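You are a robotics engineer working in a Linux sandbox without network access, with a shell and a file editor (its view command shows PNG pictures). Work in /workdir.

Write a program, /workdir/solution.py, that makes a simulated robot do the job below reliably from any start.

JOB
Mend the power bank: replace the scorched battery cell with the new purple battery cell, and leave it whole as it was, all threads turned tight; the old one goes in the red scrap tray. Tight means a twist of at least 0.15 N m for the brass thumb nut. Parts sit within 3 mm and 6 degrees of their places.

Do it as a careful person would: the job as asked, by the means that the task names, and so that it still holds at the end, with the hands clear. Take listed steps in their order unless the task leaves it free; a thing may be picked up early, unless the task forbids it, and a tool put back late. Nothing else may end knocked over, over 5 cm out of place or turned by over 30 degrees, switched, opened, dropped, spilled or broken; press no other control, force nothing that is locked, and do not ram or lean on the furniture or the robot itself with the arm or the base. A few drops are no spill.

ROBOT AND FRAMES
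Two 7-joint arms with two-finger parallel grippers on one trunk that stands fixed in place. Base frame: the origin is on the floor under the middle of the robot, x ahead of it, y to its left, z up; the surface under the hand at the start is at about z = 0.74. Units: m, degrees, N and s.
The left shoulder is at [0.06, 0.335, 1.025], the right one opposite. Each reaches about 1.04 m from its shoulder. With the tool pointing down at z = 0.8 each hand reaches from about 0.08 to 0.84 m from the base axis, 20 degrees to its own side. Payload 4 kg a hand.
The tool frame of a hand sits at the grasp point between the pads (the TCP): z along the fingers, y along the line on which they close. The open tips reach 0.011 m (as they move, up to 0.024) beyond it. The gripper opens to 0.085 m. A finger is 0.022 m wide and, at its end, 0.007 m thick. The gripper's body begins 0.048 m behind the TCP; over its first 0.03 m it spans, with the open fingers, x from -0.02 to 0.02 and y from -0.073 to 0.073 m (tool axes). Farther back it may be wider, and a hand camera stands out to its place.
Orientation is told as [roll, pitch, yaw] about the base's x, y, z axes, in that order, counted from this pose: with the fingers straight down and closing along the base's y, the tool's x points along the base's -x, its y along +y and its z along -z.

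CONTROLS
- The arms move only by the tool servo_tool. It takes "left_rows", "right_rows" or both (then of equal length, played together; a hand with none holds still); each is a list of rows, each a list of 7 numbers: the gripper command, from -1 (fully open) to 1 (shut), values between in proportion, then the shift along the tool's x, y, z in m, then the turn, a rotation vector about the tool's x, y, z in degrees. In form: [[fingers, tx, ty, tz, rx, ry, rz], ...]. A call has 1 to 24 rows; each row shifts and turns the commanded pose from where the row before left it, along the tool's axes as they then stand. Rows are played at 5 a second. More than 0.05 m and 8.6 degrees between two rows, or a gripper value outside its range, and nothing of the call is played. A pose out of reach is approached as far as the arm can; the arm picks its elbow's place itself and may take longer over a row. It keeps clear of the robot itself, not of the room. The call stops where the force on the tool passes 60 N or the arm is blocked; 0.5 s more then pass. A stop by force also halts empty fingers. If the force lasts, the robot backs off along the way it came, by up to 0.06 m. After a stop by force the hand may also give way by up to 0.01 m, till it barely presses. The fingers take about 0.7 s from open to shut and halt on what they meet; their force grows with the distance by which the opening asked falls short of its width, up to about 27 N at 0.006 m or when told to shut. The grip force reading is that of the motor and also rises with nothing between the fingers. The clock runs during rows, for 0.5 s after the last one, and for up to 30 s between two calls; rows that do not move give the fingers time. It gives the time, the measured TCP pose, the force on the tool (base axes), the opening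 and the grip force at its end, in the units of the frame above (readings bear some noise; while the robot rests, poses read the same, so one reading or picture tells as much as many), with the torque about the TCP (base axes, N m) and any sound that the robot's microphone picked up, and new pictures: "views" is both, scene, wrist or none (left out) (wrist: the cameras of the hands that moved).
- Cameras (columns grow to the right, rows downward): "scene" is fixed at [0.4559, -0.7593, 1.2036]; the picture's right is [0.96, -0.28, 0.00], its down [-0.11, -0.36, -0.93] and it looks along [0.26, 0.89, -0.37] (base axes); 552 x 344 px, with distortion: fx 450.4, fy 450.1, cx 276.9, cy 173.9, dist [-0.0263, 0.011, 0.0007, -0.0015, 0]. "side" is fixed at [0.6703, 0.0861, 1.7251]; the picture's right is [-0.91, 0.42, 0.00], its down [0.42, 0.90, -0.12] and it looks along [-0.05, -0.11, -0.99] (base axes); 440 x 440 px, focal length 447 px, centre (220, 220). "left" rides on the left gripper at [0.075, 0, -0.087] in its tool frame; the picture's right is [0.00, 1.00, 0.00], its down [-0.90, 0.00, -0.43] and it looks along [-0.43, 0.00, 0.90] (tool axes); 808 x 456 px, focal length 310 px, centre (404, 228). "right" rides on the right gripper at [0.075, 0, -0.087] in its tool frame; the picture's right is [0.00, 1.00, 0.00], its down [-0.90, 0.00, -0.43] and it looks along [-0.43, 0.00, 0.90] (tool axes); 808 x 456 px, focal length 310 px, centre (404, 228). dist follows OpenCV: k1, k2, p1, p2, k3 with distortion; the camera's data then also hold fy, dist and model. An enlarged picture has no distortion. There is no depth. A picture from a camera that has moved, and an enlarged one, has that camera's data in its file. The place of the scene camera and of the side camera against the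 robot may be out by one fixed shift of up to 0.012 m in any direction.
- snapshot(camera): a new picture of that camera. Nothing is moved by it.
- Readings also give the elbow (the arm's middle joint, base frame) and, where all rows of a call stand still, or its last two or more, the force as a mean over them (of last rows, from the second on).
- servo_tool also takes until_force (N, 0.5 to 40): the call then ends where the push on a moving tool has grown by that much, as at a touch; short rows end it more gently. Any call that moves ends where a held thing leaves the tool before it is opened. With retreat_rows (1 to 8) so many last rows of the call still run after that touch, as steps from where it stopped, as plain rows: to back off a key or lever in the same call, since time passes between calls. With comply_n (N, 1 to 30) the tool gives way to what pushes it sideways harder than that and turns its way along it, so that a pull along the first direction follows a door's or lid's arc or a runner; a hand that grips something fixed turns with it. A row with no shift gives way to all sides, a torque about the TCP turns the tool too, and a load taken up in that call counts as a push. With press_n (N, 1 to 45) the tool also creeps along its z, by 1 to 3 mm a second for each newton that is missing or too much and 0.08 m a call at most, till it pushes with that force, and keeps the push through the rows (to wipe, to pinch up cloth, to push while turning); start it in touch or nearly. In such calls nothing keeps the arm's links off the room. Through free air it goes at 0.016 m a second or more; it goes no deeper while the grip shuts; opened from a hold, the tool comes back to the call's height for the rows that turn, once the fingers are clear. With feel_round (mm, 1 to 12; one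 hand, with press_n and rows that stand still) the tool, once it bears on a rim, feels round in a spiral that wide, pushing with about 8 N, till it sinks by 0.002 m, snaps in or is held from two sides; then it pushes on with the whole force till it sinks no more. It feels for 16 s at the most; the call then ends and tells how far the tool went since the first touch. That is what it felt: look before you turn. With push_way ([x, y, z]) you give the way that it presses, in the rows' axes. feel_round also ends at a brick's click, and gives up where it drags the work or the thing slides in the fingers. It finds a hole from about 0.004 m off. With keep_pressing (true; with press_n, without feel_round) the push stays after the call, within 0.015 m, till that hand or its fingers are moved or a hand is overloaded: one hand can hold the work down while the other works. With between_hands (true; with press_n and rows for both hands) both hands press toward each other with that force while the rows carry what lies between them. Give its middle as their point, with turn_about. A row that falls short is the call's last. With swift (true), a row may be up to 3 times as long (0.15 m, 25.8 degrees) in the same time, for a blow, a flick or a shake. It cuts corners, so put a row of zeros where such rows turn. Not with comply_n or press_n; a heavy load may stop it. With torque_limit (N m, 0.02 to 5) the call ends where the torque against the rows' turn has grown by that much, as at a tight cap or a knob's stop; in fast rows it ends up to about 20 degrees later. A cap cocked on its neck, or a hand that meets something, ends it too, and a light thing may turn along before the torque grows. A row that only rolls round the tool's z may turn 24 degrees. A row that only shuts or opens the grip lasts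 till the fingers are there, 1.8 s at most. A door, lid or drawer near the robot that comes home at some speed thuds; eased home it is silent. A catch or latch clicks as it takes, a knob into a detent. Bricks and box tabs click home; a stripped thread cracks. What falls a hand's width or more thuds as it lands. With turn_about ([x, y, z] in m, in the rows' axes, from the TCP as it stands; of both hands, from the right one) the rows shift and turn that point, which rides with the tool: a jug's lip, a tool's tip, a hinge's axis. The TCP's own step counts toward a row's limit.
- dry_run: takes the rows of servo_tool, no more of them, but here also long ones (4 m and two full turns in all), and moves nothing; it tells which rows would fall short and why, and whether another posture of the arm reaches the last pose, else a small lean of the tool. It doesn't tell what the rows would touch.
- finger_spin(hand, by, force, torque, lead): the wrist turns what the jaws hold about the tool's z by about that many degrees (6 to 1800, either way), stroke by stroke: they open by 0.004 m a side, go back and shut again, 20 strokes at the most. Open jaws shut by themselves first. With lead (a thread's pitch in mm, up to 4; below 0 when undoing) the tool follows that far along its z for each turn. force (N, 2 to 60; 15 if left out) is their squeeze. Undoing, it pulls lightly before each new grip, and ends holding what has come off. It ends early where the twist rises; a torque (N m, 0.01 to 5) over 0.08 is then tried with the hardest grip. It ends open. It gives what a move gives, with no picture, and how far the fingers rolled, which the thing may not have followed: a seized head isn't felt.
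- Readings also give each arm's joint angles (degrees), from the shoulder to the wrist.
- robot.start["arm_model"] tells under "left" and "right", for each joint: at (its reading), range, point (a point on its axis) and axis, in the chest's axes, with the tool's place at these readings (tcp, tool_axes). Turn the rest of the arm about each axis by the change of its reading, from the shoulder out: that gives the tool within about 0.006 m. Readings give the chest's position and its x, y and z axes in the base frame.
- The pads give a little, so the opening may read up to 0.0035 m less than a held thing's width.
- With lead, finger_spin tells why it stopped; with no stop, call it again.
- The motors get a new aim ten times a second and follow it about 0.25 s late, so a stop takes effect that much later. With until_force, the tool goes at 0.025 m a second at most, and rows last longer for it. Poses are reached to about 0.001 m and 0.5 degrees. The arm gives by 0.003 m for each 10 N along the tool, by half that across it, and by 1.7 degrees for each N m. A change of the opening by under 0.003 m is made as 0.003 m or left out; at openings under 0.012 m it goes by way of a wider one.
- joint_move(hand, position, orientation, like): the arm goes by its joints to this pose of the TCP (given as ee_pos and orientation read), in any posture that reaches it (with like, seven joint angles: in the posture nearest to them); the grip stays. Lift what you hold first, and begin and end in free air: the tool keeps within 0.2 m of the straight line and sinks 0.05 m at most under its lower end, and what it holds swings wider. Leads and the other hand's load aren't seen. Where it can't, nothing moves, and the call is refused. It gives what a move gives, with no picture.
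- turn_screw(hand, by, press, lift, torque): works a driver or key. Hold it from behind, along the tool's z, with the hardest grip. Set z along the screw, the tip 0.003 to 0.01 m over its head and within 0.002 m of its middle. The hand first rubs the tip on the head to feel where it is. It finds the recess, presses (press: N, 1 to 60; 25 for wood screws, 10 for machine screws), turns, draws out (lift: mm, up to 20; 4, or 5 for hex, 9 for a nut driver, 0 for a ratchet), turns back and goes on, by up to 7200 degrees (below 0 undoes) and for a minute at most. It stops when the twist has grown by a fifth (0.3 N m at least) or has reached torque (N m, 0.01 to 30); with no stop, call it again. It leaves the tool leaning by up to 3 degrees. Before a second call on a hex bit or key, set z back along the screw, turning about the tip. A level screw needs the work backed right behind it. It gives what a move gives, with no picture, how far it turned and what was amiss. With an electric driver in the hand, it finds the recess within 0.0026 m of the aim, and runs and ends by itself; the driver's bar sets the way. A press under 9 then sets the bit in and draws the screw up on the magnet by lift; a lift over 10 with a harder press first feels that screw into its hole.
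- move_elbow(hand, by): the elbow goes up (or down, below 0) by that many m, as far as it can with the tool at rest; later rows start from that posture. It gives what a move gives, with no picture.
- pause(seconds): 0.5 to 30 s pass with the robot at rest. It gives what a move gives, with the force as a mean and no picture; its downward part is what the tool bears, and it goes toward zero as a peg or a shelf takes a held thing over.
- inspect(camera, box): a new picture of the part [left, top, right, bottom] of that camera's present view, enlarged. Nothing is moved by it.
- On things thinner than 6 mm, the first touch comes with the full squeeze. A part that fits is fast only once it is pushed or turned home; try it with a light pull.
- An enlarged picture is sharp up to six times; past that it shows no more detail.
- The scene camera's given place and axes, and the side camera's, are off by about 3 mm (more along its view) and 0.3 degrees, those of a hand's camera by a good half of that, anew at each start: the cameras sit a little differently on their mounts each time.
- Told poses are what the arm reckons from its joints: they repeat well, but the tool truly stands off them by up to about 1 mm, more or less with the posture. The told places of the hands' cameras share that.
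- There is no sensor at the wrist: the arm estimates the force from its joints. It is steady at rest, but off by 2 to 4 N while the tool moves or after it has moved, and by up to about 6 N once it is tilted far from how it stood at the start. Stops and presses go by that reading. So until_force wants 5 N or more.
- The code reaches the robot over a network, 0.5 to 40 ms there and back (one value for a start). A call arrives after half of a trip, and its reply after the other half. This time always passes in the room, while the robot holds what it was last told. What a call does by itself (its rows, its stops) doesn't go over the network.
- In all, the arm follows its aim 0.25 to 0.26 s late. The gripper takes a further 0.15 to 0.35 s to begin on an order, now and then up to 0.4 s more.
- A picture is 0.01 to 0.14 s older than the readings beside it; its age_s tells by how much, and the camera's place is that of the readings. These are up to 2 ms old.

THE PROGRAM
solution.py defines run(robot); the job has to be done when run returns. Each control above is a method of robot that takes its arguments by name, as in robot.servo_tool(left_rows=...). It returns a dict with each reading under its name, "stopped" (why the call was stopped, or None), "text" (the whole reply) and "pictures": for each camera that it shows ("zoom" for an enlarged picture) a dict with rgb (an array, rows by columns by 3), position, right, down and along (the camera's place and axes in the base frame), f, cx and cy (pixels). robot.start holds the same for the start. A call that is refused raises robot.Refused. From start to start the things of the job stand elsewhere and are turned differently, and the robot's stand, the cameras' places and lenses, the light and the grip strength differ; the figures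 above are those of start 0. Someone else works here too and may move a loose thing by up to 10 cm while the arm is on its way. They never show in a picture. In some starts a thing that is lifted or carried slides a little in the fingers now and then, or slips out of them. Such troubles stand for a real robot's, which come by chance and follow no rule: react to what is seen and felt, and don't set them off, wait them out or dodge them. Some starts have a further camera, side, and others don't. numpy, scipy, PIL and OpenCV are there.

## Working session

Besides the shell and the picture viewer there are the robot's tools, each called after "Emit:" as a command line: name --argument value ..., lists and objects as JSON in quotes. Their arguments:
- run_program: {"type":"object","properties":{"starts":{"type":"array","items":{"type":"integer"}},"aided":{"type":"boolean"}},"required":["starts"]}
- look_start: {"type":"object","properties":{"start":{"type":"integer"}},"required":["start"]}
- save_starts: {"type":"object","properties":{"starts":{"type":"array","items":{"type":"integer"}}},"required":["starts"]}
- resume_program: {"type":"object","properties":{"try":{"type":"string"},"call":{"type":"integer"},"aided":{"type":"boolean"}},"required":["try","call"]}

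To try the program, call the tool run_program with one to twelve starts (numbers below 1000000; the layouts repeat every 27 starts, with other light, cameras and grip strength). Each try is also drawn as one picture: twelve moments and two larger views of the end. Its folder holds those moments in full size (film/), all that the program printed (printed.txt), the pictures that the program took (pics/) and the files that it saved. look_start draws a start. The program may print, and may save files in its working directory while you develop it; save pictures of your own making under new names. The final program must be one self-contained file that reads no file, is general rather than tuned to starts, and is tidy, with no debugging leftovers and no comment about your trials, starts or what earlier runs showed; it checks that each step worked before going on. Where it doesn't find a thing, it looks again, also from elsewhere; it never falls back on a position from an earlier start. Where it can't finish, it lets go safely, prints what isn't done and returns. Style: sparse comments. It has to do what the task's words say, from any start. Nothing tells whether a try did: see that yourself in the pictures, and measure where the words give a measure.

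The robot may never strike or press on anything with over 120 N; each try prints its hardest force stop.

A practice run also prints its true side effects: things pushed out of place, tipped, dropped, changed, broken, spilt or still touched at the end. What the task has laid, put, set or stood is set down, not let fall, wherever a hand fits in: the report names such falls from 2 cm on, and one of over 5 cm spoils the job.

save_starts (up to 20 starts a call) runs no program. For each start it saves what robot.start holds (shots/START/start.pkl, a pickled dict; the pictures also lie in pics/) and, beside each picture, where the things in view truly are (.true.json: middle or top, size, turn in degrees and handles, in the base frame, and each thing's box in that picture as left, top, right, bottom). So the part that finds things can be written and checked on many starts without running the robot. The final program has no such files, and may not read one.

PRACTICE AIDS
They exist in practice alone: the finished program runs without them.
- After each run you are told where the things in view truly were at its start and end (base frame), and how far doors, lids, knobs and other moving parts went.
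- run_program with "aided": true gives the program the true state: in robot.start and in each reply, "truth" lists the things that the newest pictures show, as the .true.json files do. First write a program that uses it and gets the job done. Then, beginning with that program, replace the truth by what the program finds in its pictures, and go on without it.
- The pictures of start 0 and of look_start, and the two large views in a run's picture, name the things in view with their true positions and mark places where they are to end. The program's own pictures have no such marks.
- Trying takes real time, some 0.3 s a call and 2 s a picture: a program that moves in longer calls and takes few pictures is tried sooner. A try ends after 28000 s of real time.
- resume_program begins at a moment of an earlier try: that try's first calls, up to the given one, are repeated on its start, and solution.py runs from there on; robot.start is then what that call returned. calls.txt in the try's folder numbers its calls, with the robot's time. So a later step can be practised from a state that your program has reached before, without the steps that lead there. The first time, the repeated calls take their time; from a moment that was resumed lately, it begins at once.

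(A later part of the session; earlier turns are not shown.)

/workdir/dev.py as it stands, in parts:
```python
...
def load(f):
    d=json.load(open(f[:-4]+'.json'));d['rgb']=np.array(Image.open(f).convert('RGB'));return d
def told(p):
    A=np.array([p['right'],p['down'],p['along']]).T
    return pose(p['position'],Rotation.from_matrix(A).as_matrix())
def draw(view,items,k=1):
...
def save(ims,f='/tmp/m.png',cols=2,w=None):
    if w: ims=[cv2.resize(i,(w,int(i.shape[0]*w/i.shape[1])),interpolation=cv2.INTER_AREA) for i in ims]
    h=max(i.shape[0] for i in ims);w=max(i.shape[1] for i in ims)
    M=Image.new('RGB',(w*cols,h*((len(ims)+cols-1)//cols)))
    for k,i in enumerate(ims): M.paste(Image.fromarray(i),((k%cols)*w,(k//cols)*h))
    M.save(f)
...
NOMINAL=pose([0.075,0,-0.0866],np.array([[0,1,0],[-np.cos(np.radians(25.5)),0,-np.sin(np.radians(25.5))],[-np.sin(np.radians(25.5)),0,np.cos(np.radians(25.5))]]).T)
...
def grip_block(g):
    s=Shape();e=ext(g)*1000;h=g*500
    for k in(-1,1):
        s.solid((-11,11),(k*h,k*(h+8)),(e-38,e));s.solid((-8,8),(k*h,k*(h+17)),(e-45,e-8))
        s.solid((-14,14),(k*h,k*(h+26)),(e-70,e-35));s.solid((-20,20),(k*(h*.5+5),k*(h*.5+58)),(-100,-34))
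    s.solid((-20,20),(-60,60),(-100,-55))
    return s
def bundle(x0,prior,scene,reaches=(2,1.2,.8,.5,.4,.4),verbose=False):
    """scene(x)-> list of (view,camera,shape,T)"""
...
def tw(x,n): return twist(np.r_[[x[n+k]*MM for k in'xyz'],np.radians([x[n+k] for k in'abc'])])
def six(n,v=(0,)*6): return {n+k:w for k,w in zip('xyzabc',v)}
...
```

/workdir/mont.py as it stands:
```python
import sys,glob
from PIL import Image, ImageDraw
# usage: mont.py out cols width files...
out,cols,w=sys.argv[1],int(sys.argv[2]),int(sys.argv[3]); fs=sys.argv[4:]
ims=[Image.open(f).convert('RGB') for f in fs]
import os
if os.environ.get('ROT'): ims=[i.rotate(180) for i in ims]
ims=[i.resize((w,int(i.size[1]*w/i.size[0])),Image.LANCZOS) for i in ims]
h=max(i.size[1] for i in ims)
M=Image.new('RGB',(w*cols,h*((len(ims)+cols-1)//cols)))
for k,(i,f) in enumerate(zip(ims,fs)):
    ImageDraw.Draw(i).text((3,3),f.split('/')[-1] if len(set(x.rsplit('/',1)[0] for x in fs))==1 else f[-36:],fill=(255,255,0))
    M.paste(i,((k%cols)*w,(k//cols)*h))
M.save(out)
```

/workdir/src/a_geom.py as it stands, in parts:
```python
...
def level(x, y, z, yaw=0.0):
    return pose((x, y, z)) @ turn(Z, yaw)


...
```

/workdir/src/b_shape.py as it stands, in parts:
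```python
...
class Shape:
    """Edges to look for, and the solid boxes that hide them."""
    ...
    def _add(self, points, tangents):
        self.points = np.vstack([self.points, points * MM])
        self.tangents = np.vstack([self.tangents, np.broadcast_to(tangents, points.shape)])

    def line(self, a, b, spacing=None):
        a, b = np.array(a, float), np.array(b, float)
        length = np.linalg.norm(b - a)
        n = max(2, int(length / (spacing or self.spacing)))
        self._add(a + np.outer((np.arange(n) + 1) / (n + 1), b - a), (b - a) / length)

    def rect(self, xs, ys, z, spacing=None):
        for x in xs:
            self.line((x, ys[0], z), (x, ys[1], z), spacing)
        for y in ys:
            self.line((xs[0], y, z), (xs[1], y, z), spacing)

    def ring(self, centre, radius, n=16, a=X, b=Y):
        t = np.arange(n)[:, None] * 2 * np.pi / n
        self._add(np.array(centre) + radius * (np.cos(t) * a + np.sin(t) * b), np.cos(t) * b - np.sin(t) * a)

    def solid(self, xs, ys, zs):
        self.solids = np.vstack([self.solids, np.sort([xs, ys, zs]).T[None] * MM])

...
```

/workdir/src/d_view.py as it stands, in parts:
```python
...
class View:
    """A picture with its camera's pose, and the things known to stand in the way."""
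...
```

View /workdir/runs/011_start0/film.png

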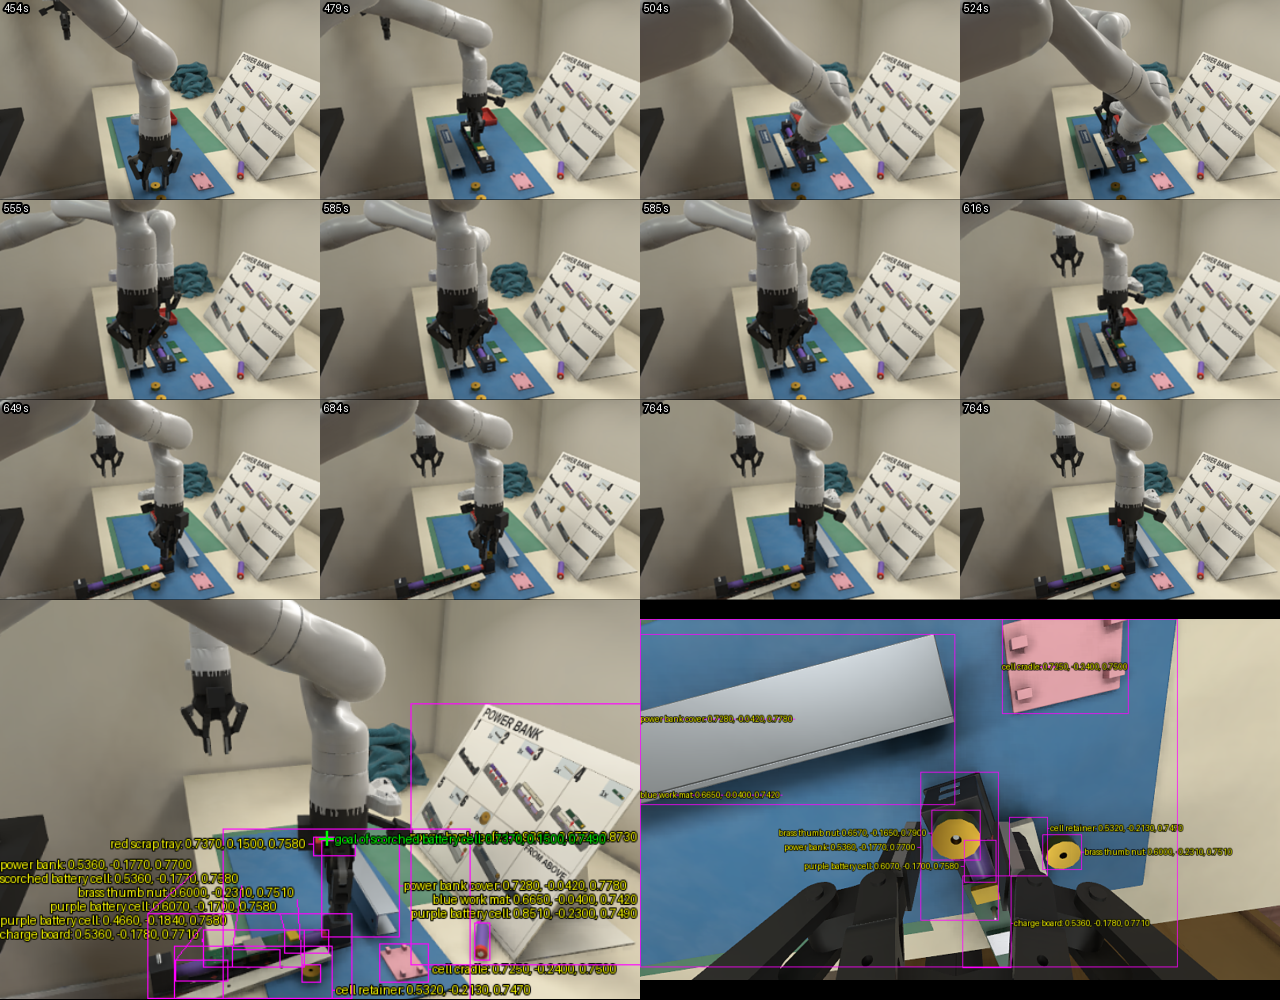

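```bash
cd /workdir
python3 - <<'EOF'
import pickle,json,glob
for s in range(27):
    d=pickle.load(open(f'shots/{s}/start.pkl','rb'))
    lf=[t for f in glob.glob(f'shots/{s}/pics/*.true.json') for t in json.load(open(f))['things'] if 'leaflet' in t['name']]
    print(s,d['left_joint angles'],d['right_joint angles'],d['left_orientation'],[(t['centre'],t['yaw'],t['size']) for t in lf[:1]], d['pictures']['scene']['position'])
print(d.keys()); print(d['arm_model']['right'])
EOF
P=runs/011_start0/pics; ls $P | grep png | tr '\n' ' '
```

```text
0 [-4.3, 24.5, -31.5, 78.4, 12.6, 80.6, 153.1] [-13.3, 29.2, -49.4, 78.0, 22.0, 82.6, 144.9] [0.0, 0.0, 0.0] [] [ 0.4559 -0.7593  1.2036]
1 [-18.1, 24.4, -46.7, 81.2, 17.8, 82.0, 151.5] [7.2, 22.4, -32.6, 84.3, 12.3, 76.7, 139.3] [0.1, 0.0, 0.0] [] [ 0.2214 -0.5148  1.0497]
2 [-42.7, 23.4, -69.8, 83.4, 21.8, 88.2, 153.8] [33.0, 16.2, -11.1, 89.6, 3.3, 74.4, 135.4] [-0.1, -0.1, 0.0] [] [ 0.2701 -0.5112  1.2345]
3 [27.2, 27.5, 45.3, 87.9, -20.0, 73.1, -159.2] [-8.8, 18.3, -44.9, 87.4, 13.1, 79.7, 143.0] [0.1, 0.1, -0.1] [] [ 0.2343 -0.5477  1.1853]
4 [-2.9, 21.3, -24.0, 81.4, 8.7, 79.1, 158.6] [-30.3, 33.1, -69.2, 86.1, 31.0, 82.1, 139.8] [0.0, 0.0, 0.0] [] [ 0.0549 -0.5857  1.1286]
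5 [-26.8, 22.2, -52.0, 83.3, 17.3, 82.9, 154.6] [-4.9, 32.1, -41.5, 80.0, 21.2, 75.7, 142.8] [-0.1, 0.0, 0.1] [] [ 0.1692 -0.9794  1.2287]
6 [-26.0, 21.8, -51.3, 82.1, 16.9, 84.1, 155.2] [-6.4, 32.0, -45.6, 75.8, 22.6, 81.3, 141.8] [0.0, -0.1, -0.1] [] [ 0.6035 -0.7125  1.2548]
7 [2.0, 31.2, -32.0, 78.5, 16.5, 74.9, 145.5] [-27.3, 31.6, -66.9, 81.5, 29.0, 85.5, 141.4] [0.0, 0.0, 0.0] [] [ 0.2403 -0.702   1.1038]
8 [-9.3, 30.8, -47.9, 75.7, 22.5, 83.1, 143.1] [-30.0, 29.7, -68.1, 79.9, 27.5, 88.1, 143.9] [0.0, 0.0, -0.1] [] [ 0.1982 -0.7379  1.1187]
9 [33.2, 33.8, 69.9, 84.8, -31.8, 83.3, -142.8] [-9.2, 24.9, 35.4, 77.0, -14.3, 82.6, -136.0] [0.0, -0.1, 0.0] [] [ 0.1556 -0.8993  1.1592]
10 [14.5, 20.9, -24.4, 73.9, 8.5, 87.0, 142.2] [-33.9, 39.5, -63.8, 82.0, 35.4, 80.1, 149.5] [0.0, 0.0, -0.1] [] [ 0.4528 -0.8225  1.15  ]
11 [-39.6, 24.9, -68.3, 85.2, 23.2, 85.4, 151.3] [-23.3, 31.6, -63.7, 79.3, 28.1, 85.9, 141.3] [0.0, -0.1, 0.0] [] [ 0.5529 -0.7783  1.093 ]
12 [49.2, 14.2, 61.0, 92.6, -12.6, 80.5, -166.9] [0.2, 33.8, -39.8, 74.6, 21.2, 78.9, 140.9] [0.0, -0.1, -0.1] [] [ 0.4702 -0.6918  1.1419]
13 [35.7, 33.9, 71.3, 88.5, -32.4, 80.9, -142.2] [5.6, 34.3, -35.0, 70.5, 19.1, 80.8, 141.1] [0.0, -0.1, -0.1] [] [ 0.3191 -0.572   1.1678]
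14 [-3.5, 22.0, -43.8, 86.3, 15.3, 78.0, 138.5] [-26.3, 32.2, -67.9, 79.4, 29.6, 87.5, 140.6] [0.0, 0.0, 0.0] [] [ 0.1319 -0.6976  1.1114]
15 [132.4, -44.7, 78.6, 90.3, 44.1, 97.7, 129.1] [3.7, 22.1, -37.4, 81.8, 13.4, 80.5, 138.8] [0.0, 0.0, 0.0] [] [-0.0559  0.5095  1.0436]
16 [4.4, 13.0, -23.6, 83.5, 5.1, 84.6, 152.0] [-31.5, 29.9, -69.2, 81.2, 27.9, 87.5, 143.8] [0.0, 0.1, 0.0] [] [ 0.1219 -0.5892  1.1401]
17 [0.0, 22.6, -42.7, 81.2, 15.2, 82.0, 137.6] [-48.7, 31.7, -85.9, 86.2, 31.7, 91.1, 144.2] [-0.1, 0.0, -0.1] [] [ 0.7402 -0.858   1.2389]
18 [-8.6, 19.9, -27.6, 85.2, 9.0, 77.3, 160.6] [7.9, 19.8, -30.6, 75.7, 9.9, 87.2, 142.4] [-0.2, 0.2, -0.2] [] [ 0.351  -0.607   1.1985]
19 [-3.4, 31.5, -41.4, 75.2, 20.5, 80.6, 143.0] [40.0, 28.2, 66.8, 91.3, -26.5, 78.2, -150.0] [-0.1, -0.1, 0.0] [] [ 0.5064 -0.8635  1.2218]
20 [-46.6, 39.6, -94.9, 86.2, 39.7, 95.9, 135.1] [7.9, 20.1, -30.8, 77.0, 10.1, 85.6, 142.0] [-0.1, -0.1, 0.0] [] [0.0236 0.6812 1.1267]
21 [-0.3, 16.5, -34.4, 82.2, 9.3, 84.1, 146.1] [-24.0, 30.1, -62.2, 79.5, 26.4, 85.8, 143.3] [0.0, 0.0, 0.0] [] [ 0.2961 -0.7465  1.209 ]
22 [-35.0, 26.9, -83.4, 87.9, 26.8, 89.0, 131.9] [-25.6, 30.6, -59.5, 88.3, 26.8, 76.5, 143.2] [0.1, 0.0, -0.1] [] [ 0.4926 -0.7723  1.181 ]
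23 [-32.7, 27.2, -63.2, 87.2, 24.4, 80.9, 147.8] [4.9, 35.0, -35.4, 73.3, 19.8, 77.8, 140.4] [0.1, 0.2, 0.3] [] [-0.0025  0.6073  1.1518]
24 [-0.8, 30.9, -38.1, 73.4, 18.7, 81.9, 144.2] [-27.2, 30.9, -59.1, 91.9, 27.4, 73.0, 143.5] [0.1, 0.0, -0.1] [] [0.1165 0.5389 1.0457]
25 [12.4, 18.2, -22.5, 77.7, 7.0, 85.4, 145.4] [-41.2, 40.2, -84.4, 93.4, 40.3, 83.6, 133.2] [0.1, -0.1, 0.1] [] [ 0.4374 -0.9106  1.1409]
26 [4.2, 18.2, -30.8, 84.3, 9.3, 80.0, 144.7] [-40.7, 38.0, -83.5, 90.5, 37.8, 85.5, 135.6] [0.0, 0.0, 0.0] [] [ 0.2888 -0.7484  1.2466]
dict_keys(['stopped', 'text', 'time', 'left_ee_pos', 'left_orientation', 'left_force', 'left_wrist_torque', 'left_finger_gap', 'left_grasp_force', 'left_joint angles', 'left_elbow', 'right_ee_pos', 'right_orientation', 'right_force', 'right_wrist_torque', 'right_finger_gap', 'right_grasp_force', 'right_joint angles', 'right_elbow', 'chest position', 'chest axes', 'pictures', 'arm_model'])
{'at': [-40.7, 38.0, -83.49, 90.49, 37.8, 85.52, 135.58], 'range': [[-175.0, 175.0], [-126.0, 126.0], [-175.0, 175.0], [2.0, 145.0], [-175.0, 175.0], [-117.0, 117.0], [-175.0, 175.0]], 'point': [[0.06, -0.33, -0.1284], [0.0565, -0.3341, 0.0], [0.1505, -0.4234, 0.1658], [0.2454, -0.504, 0.3355], [0.3904, -0.3547, 0.3234], [0.4657, -0.2805, 0.3153], [0.4657, -0.2802, 0.1478]], 'axis': [[0.0, 0.0, 1.0], [0.6521, 0.7581, 0.0], [-0.4668, 0.4015, -0.788], [-0.5197, 0.5965, 0.6117], [-0.7116, -0.6984, 0.0765], [-0.7004, 0.7137, 0.0007], [-0.0006, -0.0016, 1.0]], 'slides': [False, False, False, False, False, False, False], 'tcp': [0.4657, -0.2799, 0.0058], 'tool_axes': [[-1.0, -0.0008, -0.0006], [-0.0008, 1.0, 0.0016], [0.0006, 0.0016, -1.0]]}
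040_right.png 044_right.png 045_zoom.png 047_right.png 054_right.png 055_zoom.png 062_right.png 063_zoom.png 070_right.png 074_right.png 075_zoom.png 077_right.png 082_right.png 092_left.png 093_scene.png 094_zoom.png 111_left.png 112_zoom.png 119_left.png 123_left.png 124_zoom.png 126_left.png 127_zoom.png 129_left.png 130_zoom.png 136_left.png 137_zoom.png 165_left.png 173_right.png 174_zoom.png 178_right.png 186_right.png 187_zoom.png 191_right.png 199_right.png 203_right.png 206_right.png 208_right.png 209_zoom.png 214_right.png 215_zoom.png 222_right.png 227_right.png 233_right.png 238_right.png 243_right.png 248_right.png 252_right.png 
```

```bash
cd /workdir && P=runs/011_start0/pics; python3 mont.py /tmp/m.png 2 808 $P/044_right.png $P/047_right.png $P/062_right.png $P/074_right.png $P/094_zoom.png $P/092_left.png $P/136_left.png $P/137_zoom.png; python3 mont.py /tmp/m2.png 2 808 $P/126_left.png $P/129_left.png $P/130_zoom.png $P/186_right.png $P/208_right.png $P/209_zoom.png $P/214_right.png $P/215_zoom.png
```

```text
(no output)
```

View /tmp/m.png

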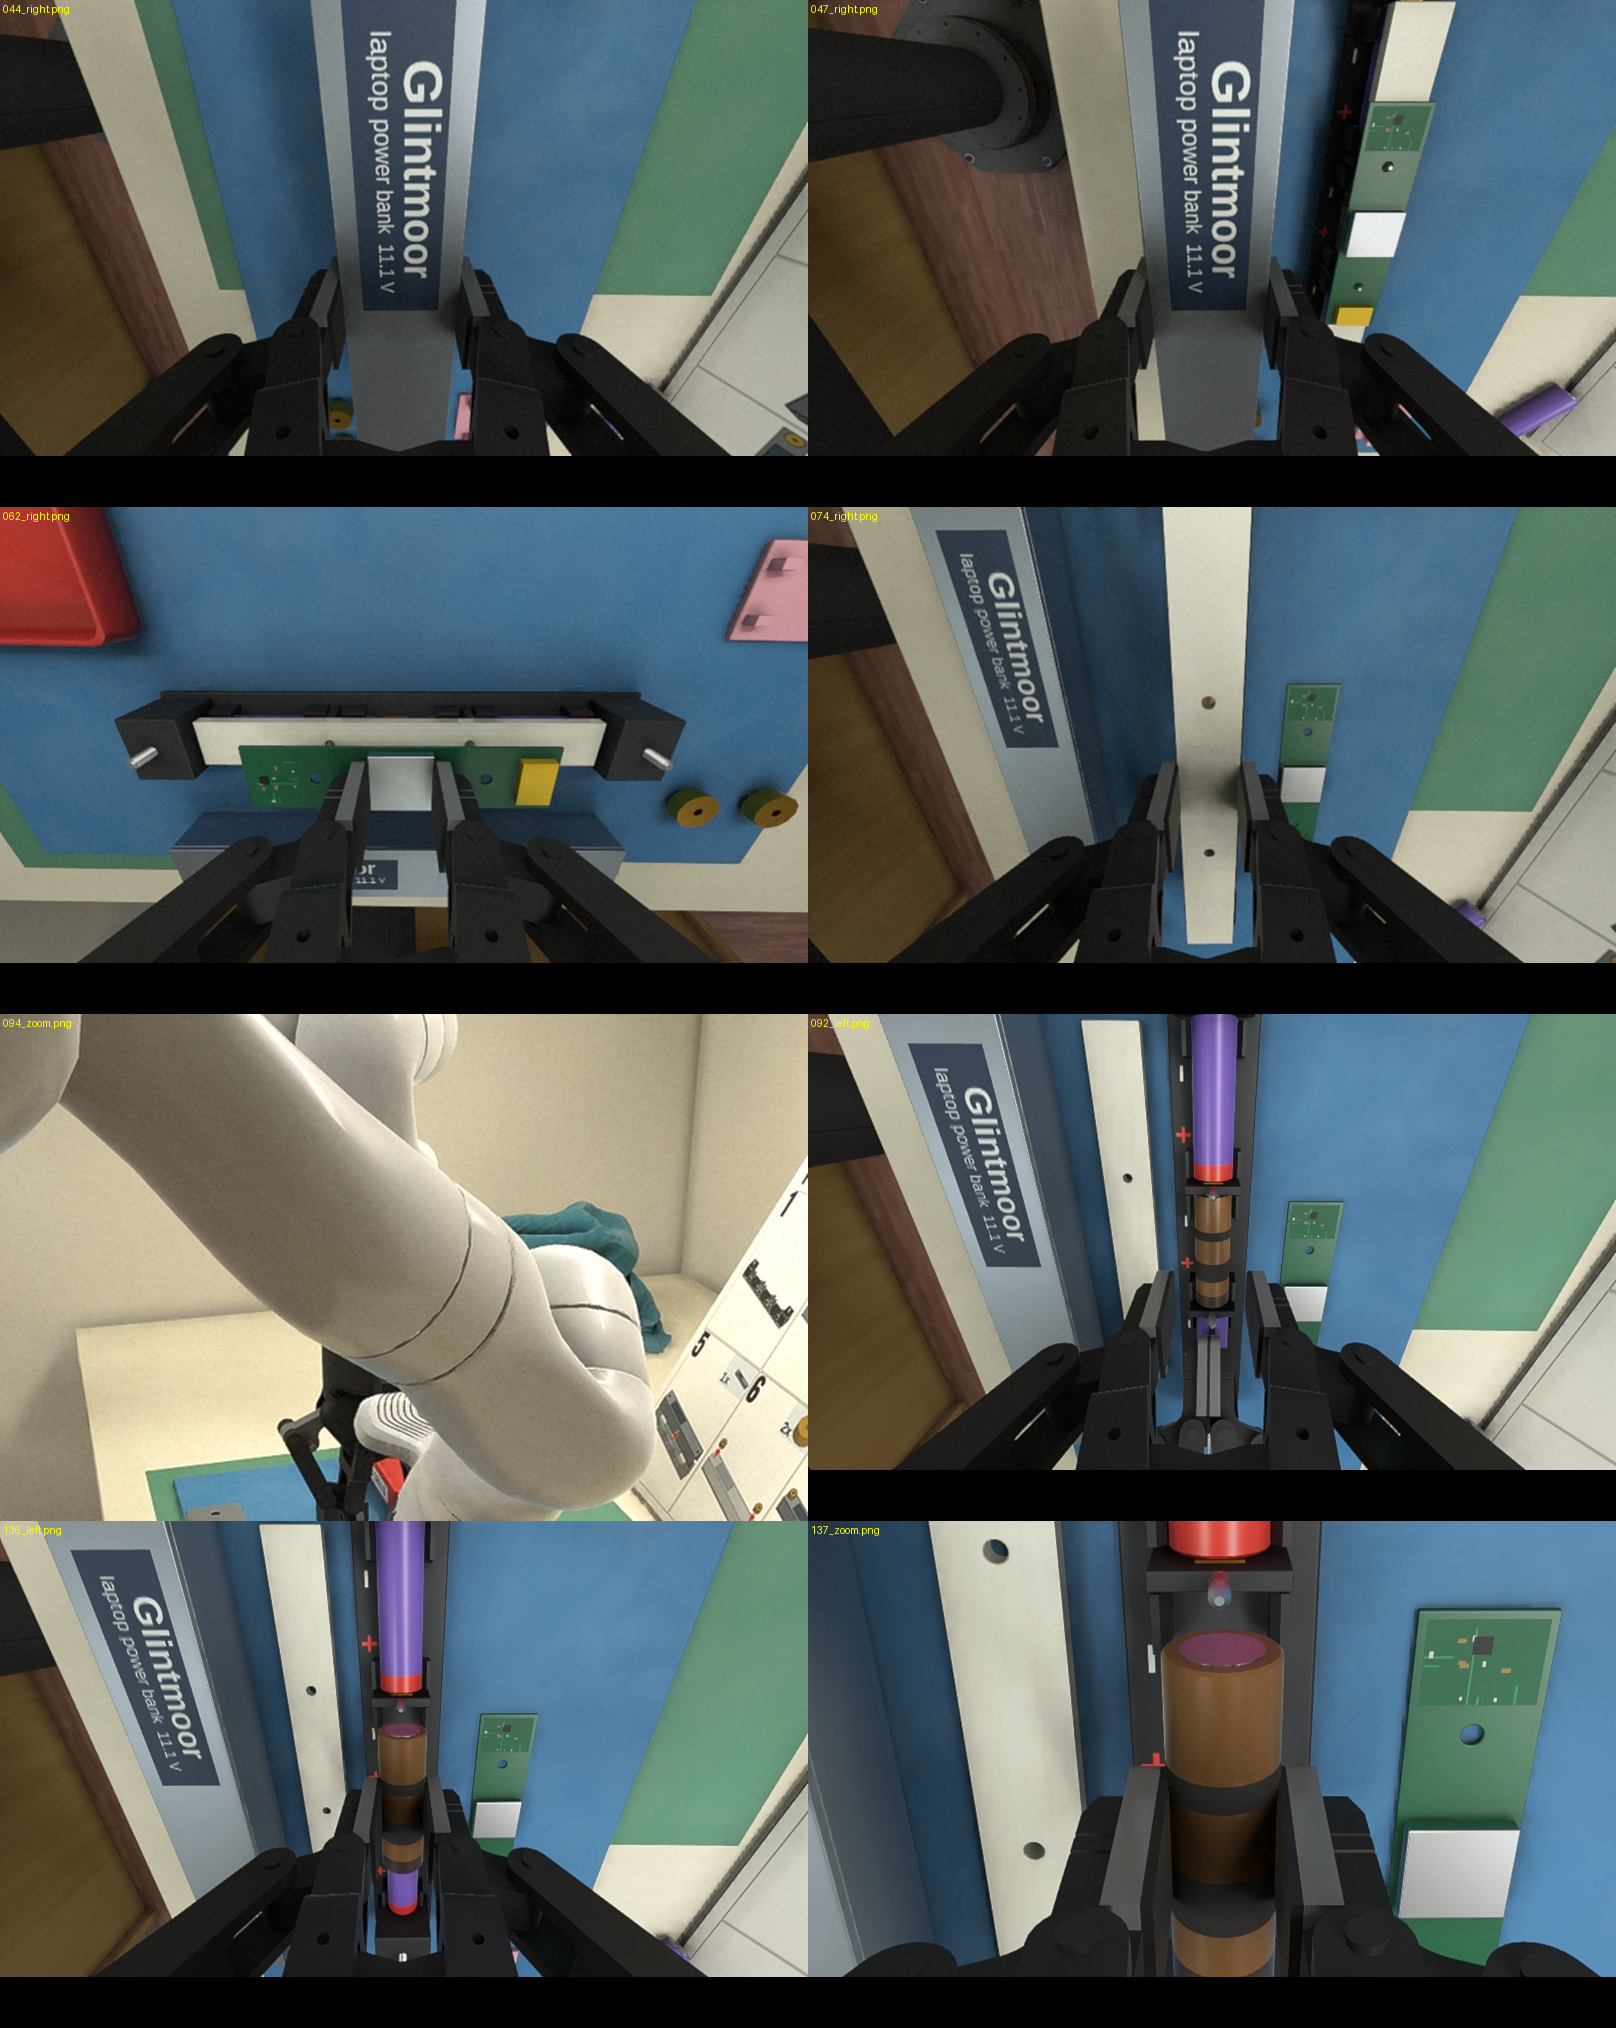

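View /tmp/m2.png

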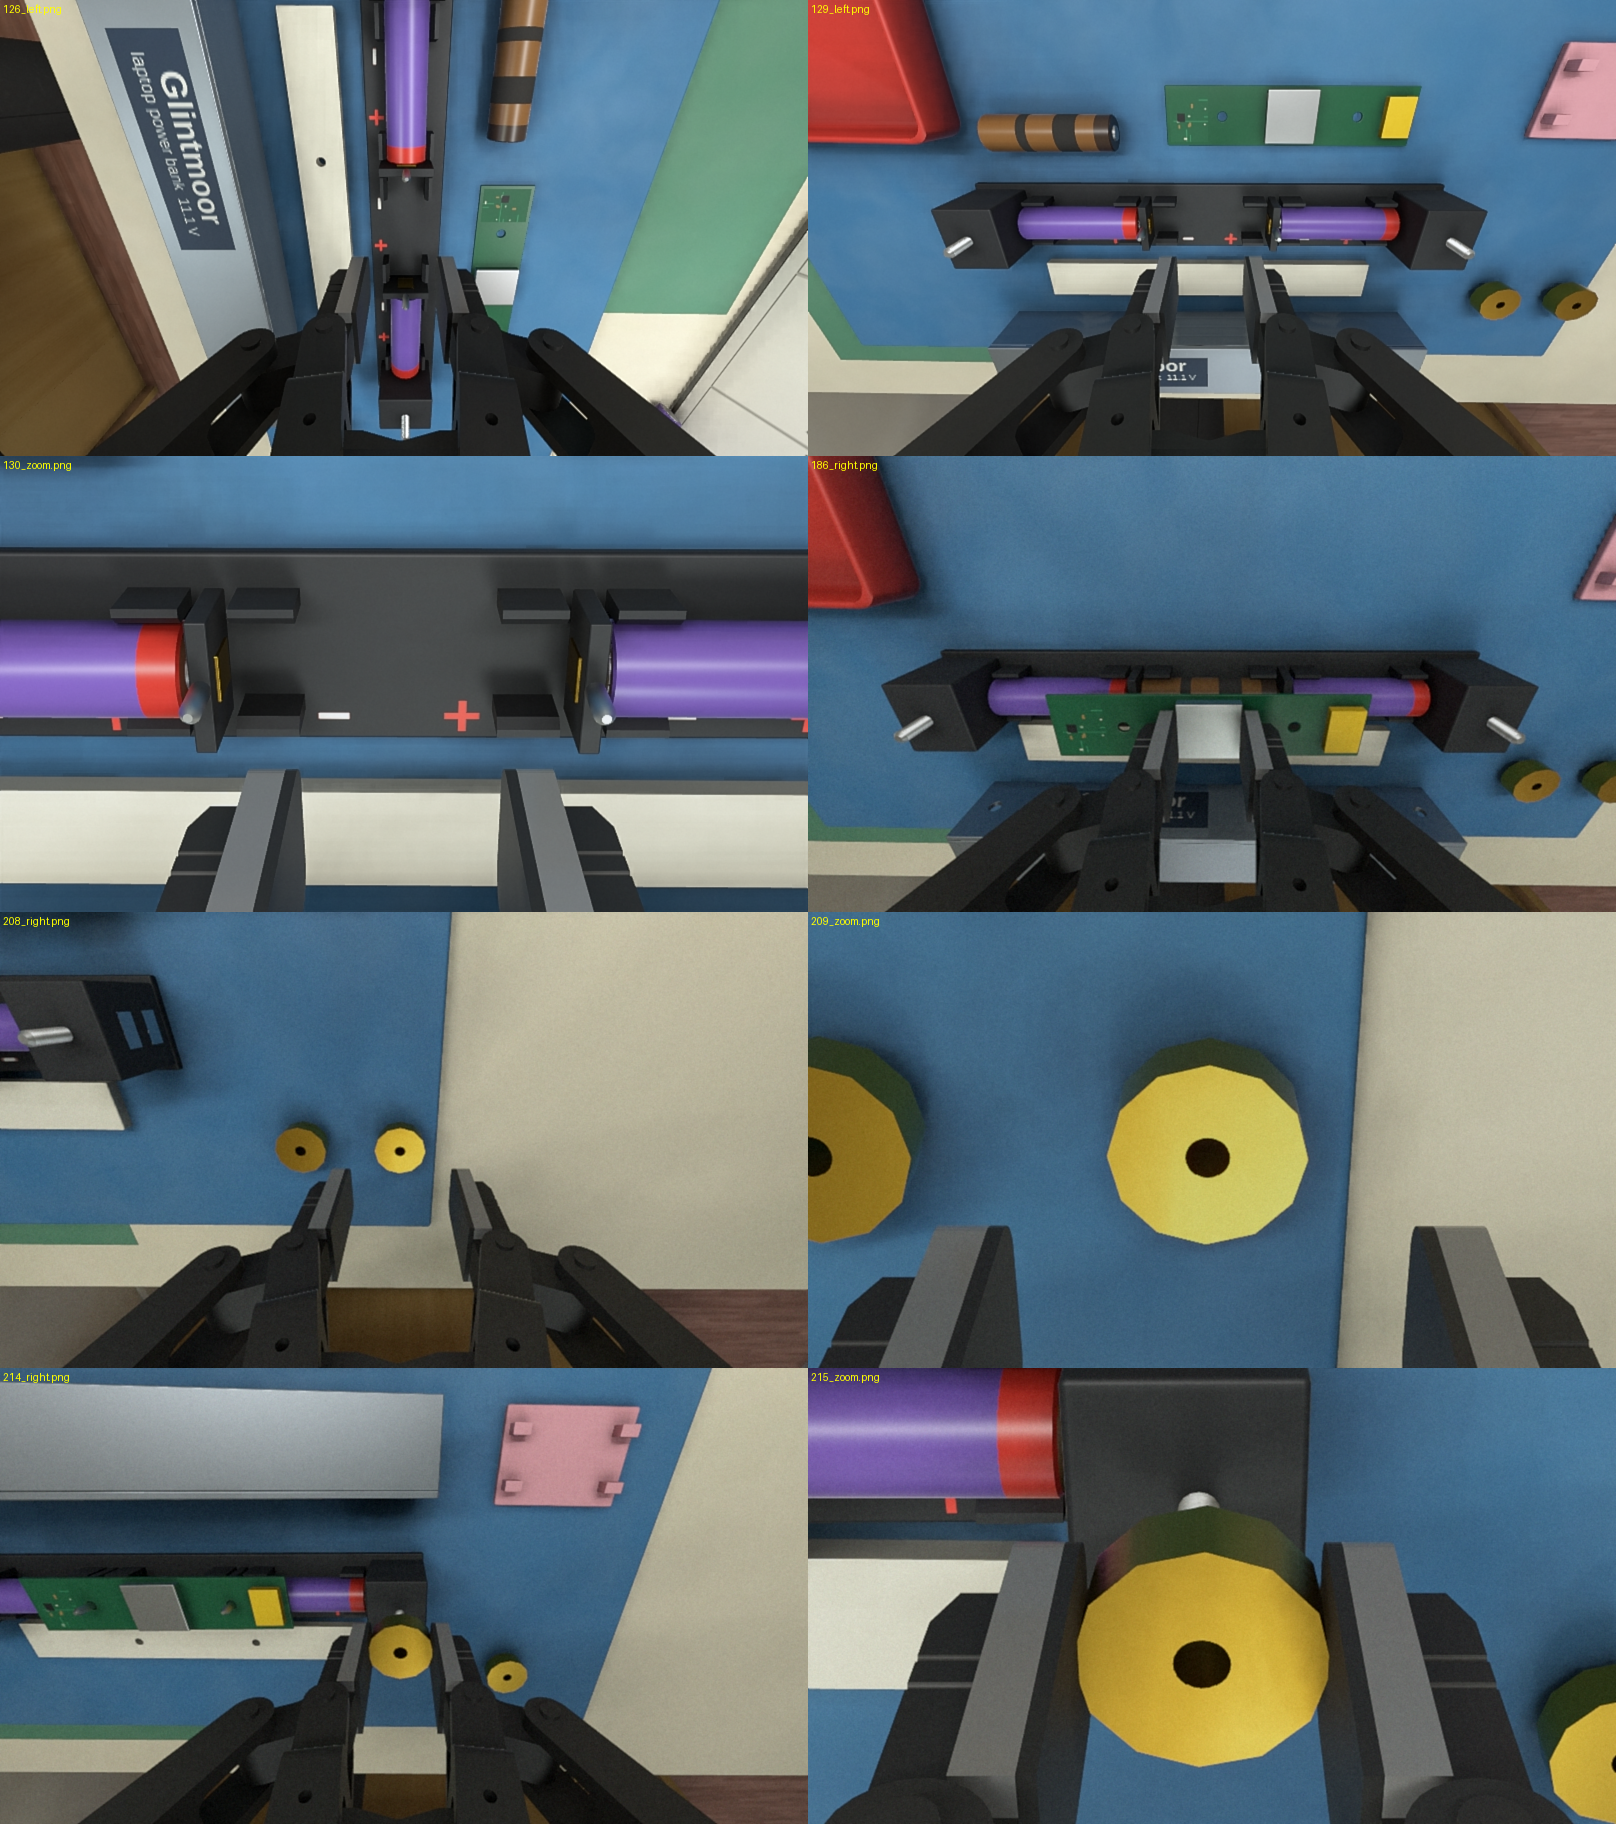

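```bash
cd /workdir && cp /tmp/mounts.pkl . 2>/dev/null; cat > m3.py <<'EOF'
exec(open('dev.py').read())
M=pickle.load(open('mounts.pkl','rb'))
def view(f,hand,gap):
    p=load(f);tool=told(p)@inv(NOMINAL);v=View(p,tool@tw(M[0,hand],'m')@NOMINAL,[(grip_block(gap),tool)]);v.cam0=v.camera;return v
P='runs/011_start0/pics/';Q='runs/009_start0/pics/'
def base(x):
    s=Shape(1.5)
    s.box((-x['pw'],x['pw']),(-x['pl'],x['pl']),(0,4),3.9)
    s.rect((-x['pw'],x['pw']),(-x['pl'],x['pl']),0,3.9) if 0 else None
    for k in(-1,1):
        s.box((-x['bw'],x['bw']),sorted((k*x['bi'],k*x['bo'])),(0,x['bh']),2.3)
        s.box((-x['dw'],x['dw']),(k*35.5-x['dt'],k*35.5+x['dt']),(0,x['dh']),1.37)
        s.ring((0,k*35.5,x['ph']),x['pr'],8)
        s.rod((0,k*x['sy'],38.5),(0,k*x['sy'],46),2.5,6)
        s.ring((0,k*x['sy'],x['sh']),x['sr'],8)
        s.line((-x['cw'],k*x['cy'],x['ch']),(x['cw'],k*x['cy'],x['ch']),.9)
        for j in(-1,1):
            s.box(sorted((j*x['wi'],j*x['wo'])),sorted((k*x['wa'],k*x['wb'])),(0,x['wh']),1.37)
    for c in(-71,0,71):
        mx,my=x['mx'],c+x['my'];s.rect((mx-x['mt'],mx+x['mt']),(my-x['ml'],my+x['ml']),4.1,1.37)
        my=c-x['my']
        for a in(-1,1):
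            for b in(-1,1):
                s.line((mx+a*x['mt'],my+b*x['mt'],4.1),(mx+a*x['mt'],my+b*x['ml'],4.1));s.line((mx+a*x['mt'],my+b*x['mt'],4.1),(mx+a*x['ml'],my+b*x['mt'],4.1))
    for c in(-71,71):
        s.solid((-7,7),(c-32,c+32),(4,20));s.rod((0,c-17,13),(0,c+17,13),x['cr'],12)
        for yy in (c+x['ra'],c+x['rb'],c+x['rc']):
            t=np.radians(np.arange(30,151,15))[:,None];s._add(np.array([0,yy,13])+x['cr']*(np.cos(t)*X+np.sin(t)*Z),np.cos(t)*Z-np.sin(t)*X)
    return s
if __name__=='__main__':
  vs=[view(P+f+'.png','left',.028) for f in('129_left','130_zoom','126_left','127_zoom')]
  x0=dict(pw=20,pl=134,bw=16.5,bi=106,bo=134,bh=37,dw=13,dt=2,dh=23,ph=34,pr=1,sy=121,sh=49,sr=1.5,cw=4,cy=33,ch=17,wi=9.3,wo=11.3,wa=19,wb=31,wh=15,mx=-15.5,my=12,mt=.75,ml=3.5,cr=9,ra=-32,rb=-24.5,rc=32)
  pr={k:1 for k in x0};pr['sy']=.01
  B=level(.654,-.0412,.745,1.1)
  x0.update(six('b'));x0.update(six('c'));pr.update(ba=.05,bb=.05,cx=.3,cy_=.3,cz=.3,ca=.1,cb=.1,cc=.1)
  x0={k:v for k,v in x0.items()}
  x0['cy']=33
  def scene(x):
    s=base(x);return [(v,v.cam0@(tw(x,'q') if i>1 else np.eye(4)),s,B@tw(x,'b')) for i,v in enumerate(vs)]
  for k in 'xzabc': x0.pop('c'+k)
  x0.update(six('q'));pr.update(qx=.4,qy=.4,qz=.3,qa=.1,qb=.1,qc=.1)
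  x,sg=bundle(x0,pr,scene,reaches=(1.5,1,.7,.5,.4,.4),verbose=True)
  print(' '.join(f'{k}={v:.2f}({sg[k]:.2f})' for k,v in x.items()))
  scene(x);save([draw(v,[(base(x),B@tw(x,'b'))],2) for v in vs[:2]],cols=1)
EOF
time python3 m3.py
```

```text
Traceback (most recent call last):
  File "/workdir/m3.py", line 42, in <module>
    x,sg=bundle(x0,pr,scene,reaches=(1.5,1,.7,.5,.4,.4),verbose=True)
         ~~~~~~^^^^^^^^^^^^^^^^^^^^^^^^^^^^^^^^^^^^^^^^^^^^^^^^^^^^^^
  File "<string>", line 55, in bundle
  File "<string>", line 52, in res
IndexError: index 688 is out of bounds for axis 0 with size 688

real	0m1.768s
user	0m1.905s
sys	0m0.186s
```

View /tmp/m.png

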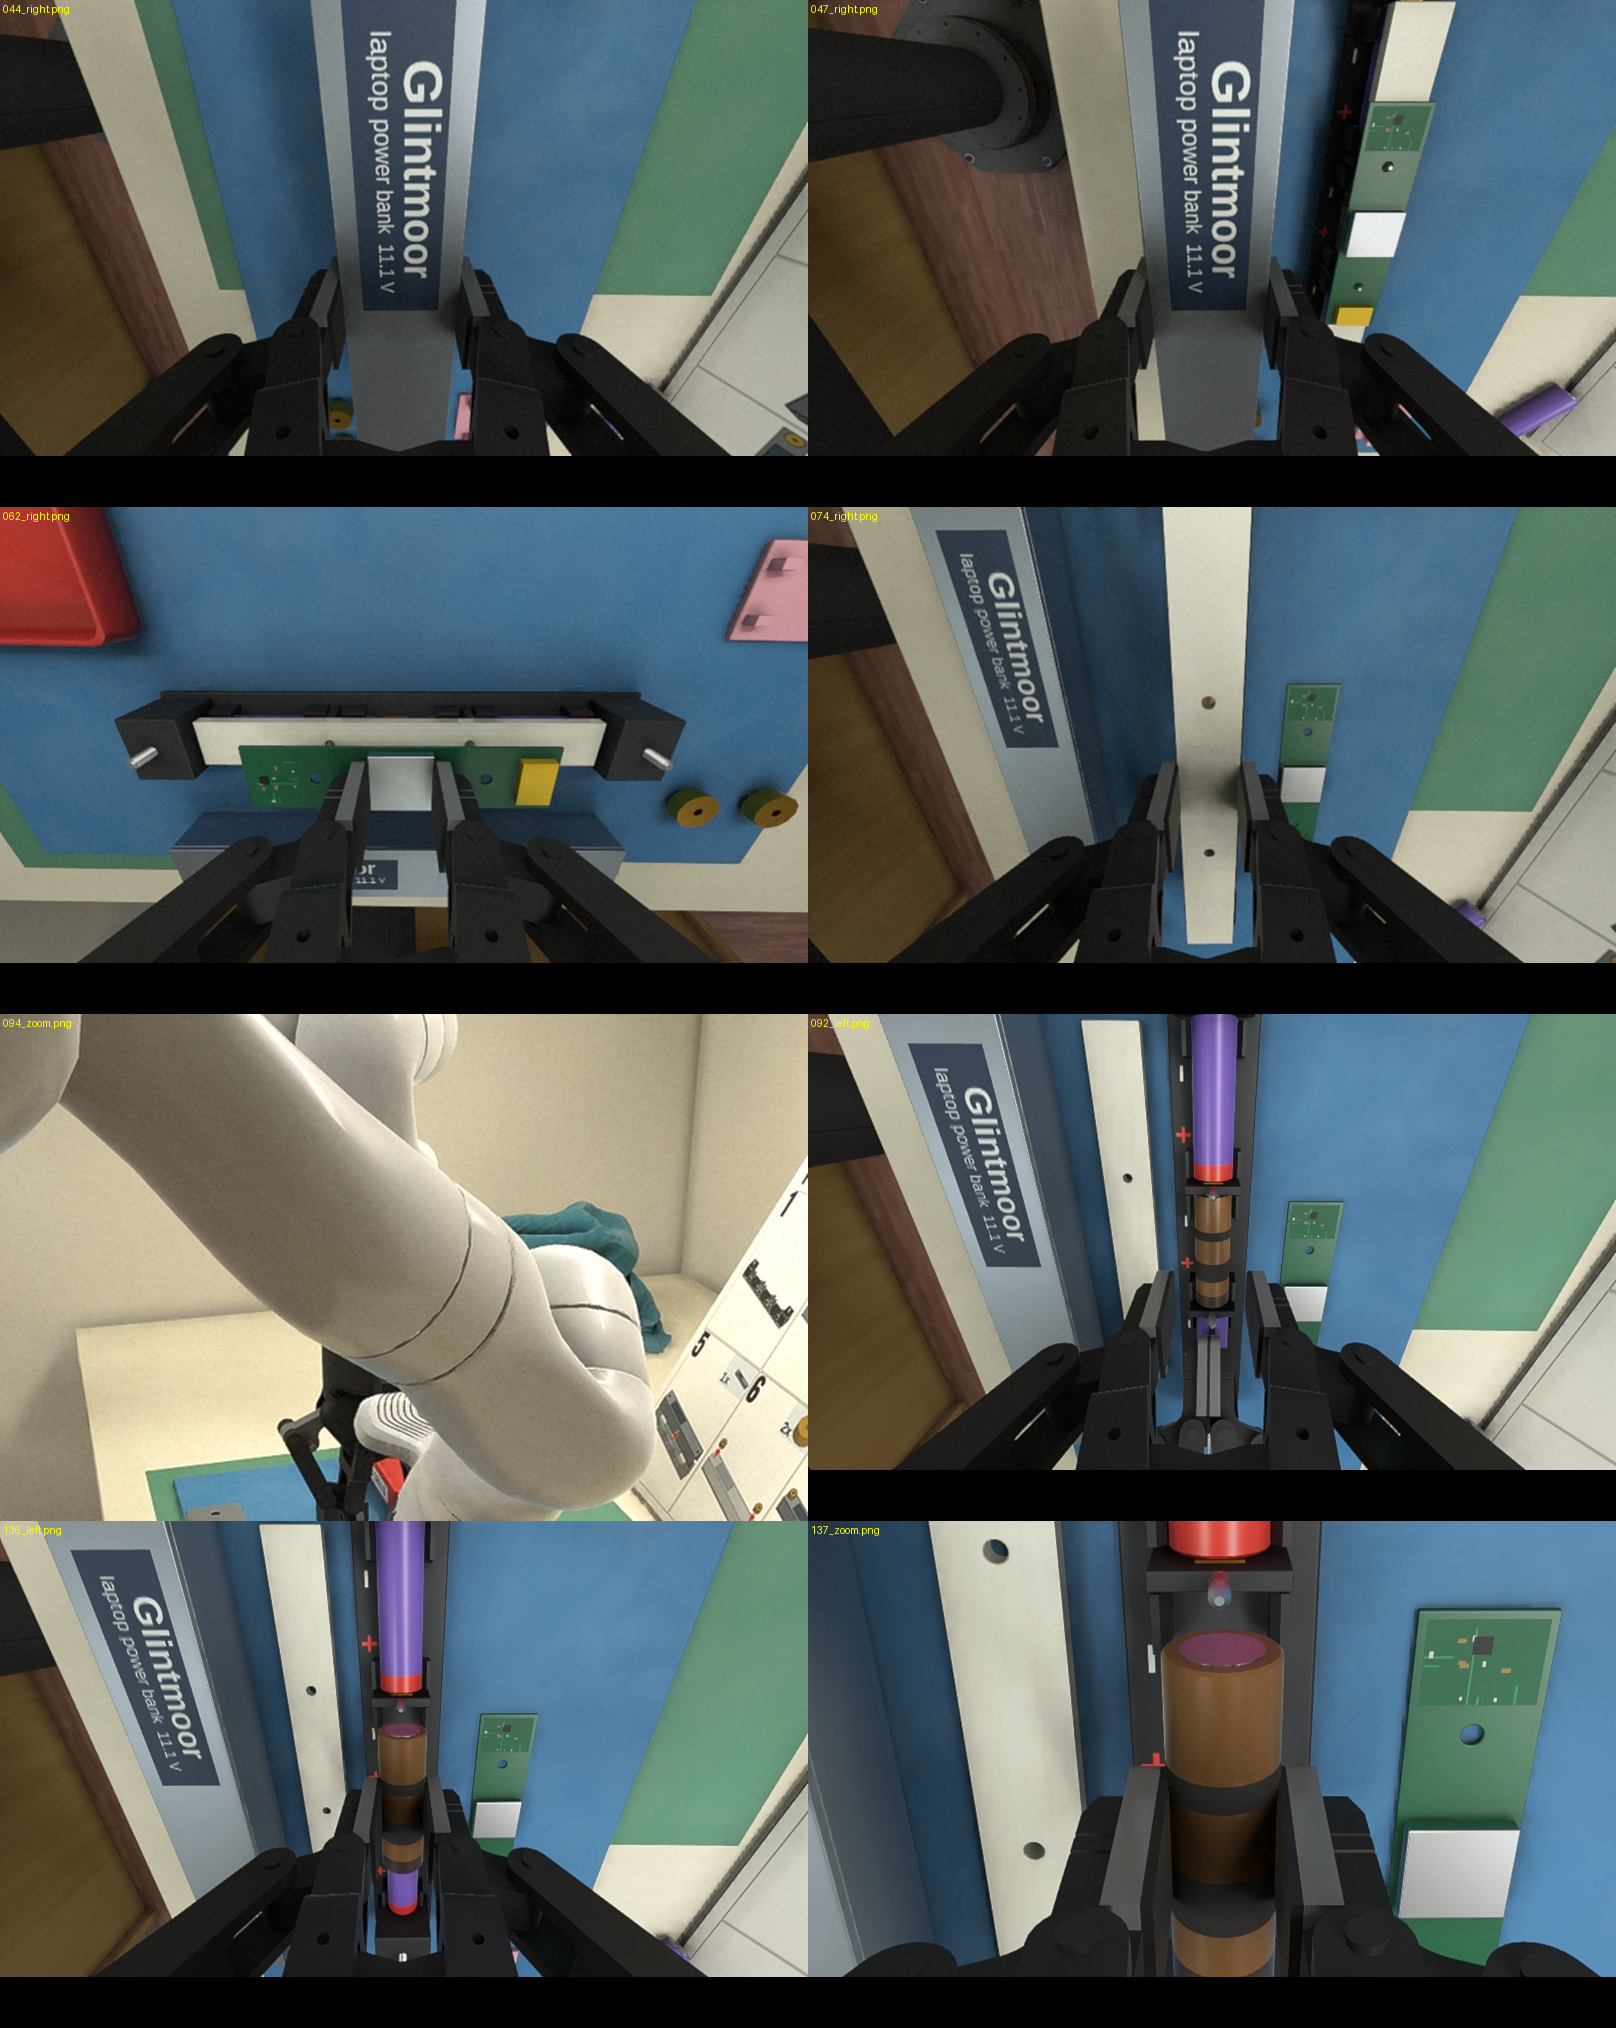

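```bash
cd /workdir && python3 - <<'EOF'
s=open('m3.py').read()
s=s.replace("M=pickle","""def _line(self,a,b,spacing=None):
    a,b=np.array(a,float),np.array(b,float);length=np.linalg.norm(b-a);n=3 if length<4.5 else 7 if length<17.3 else 12 if length<75 else 60
    self._add(a+np.outer((np.arange(n)+1)/(n+1),b-a),(b-a)/length)
Shape.line=_line
M=pickle""",1).replace("length<4.5","length<5.2")
open('m3.py','w').write(s)
EOF
time python3 m3.py
```

```text
median mm [0.08, 0.03, 0.18, 0.04]
pw=20.20(0.03) pl=134.00(1.00) bw=16.54(0.08) bi=105.56(0.17) bo=134.46(0.35) bh=36.18(0.15) dw=13.21(0.07) dt=1.90(0.02) dh=22.17(0.11) ph=33.99(0.19) pr=1.16(0.07) sy=121.00(0.01) sh=49.19(0.31) sr=1.31(0.31) cw=4.00(1.00) cy=32.89(0.07) ch=17.32(0.20) wi=9.99(0.03) wo=11.80(0.04) wa=19.00(0.06) wb=31.25(0.06) wh=14.18(0.08) mx=-15.00(0.04) my=11.22(0.08) mt=0.85(0.04) ml=5.20(0.12) cr=8.80(0.06) ra=-31.18(0.06) rb=-24.09(0.08) rc=31.91(0.07) bx=-0.39(0.06) by=-0.23(0.02) bz=-0.58(0.12) ba=0.01(0.04) bb=-0.02(0.05) bc=-0.05(0.02) qx=0.21(0.21) qy=-0.50(0.20) qz=-0.37(0.15) qa=0.02(0.07) qb=-0.00(0.07) qc=-0.01(0.05)
real	0m5.569s
user	0m7.274s
sys	0m0.125s
```

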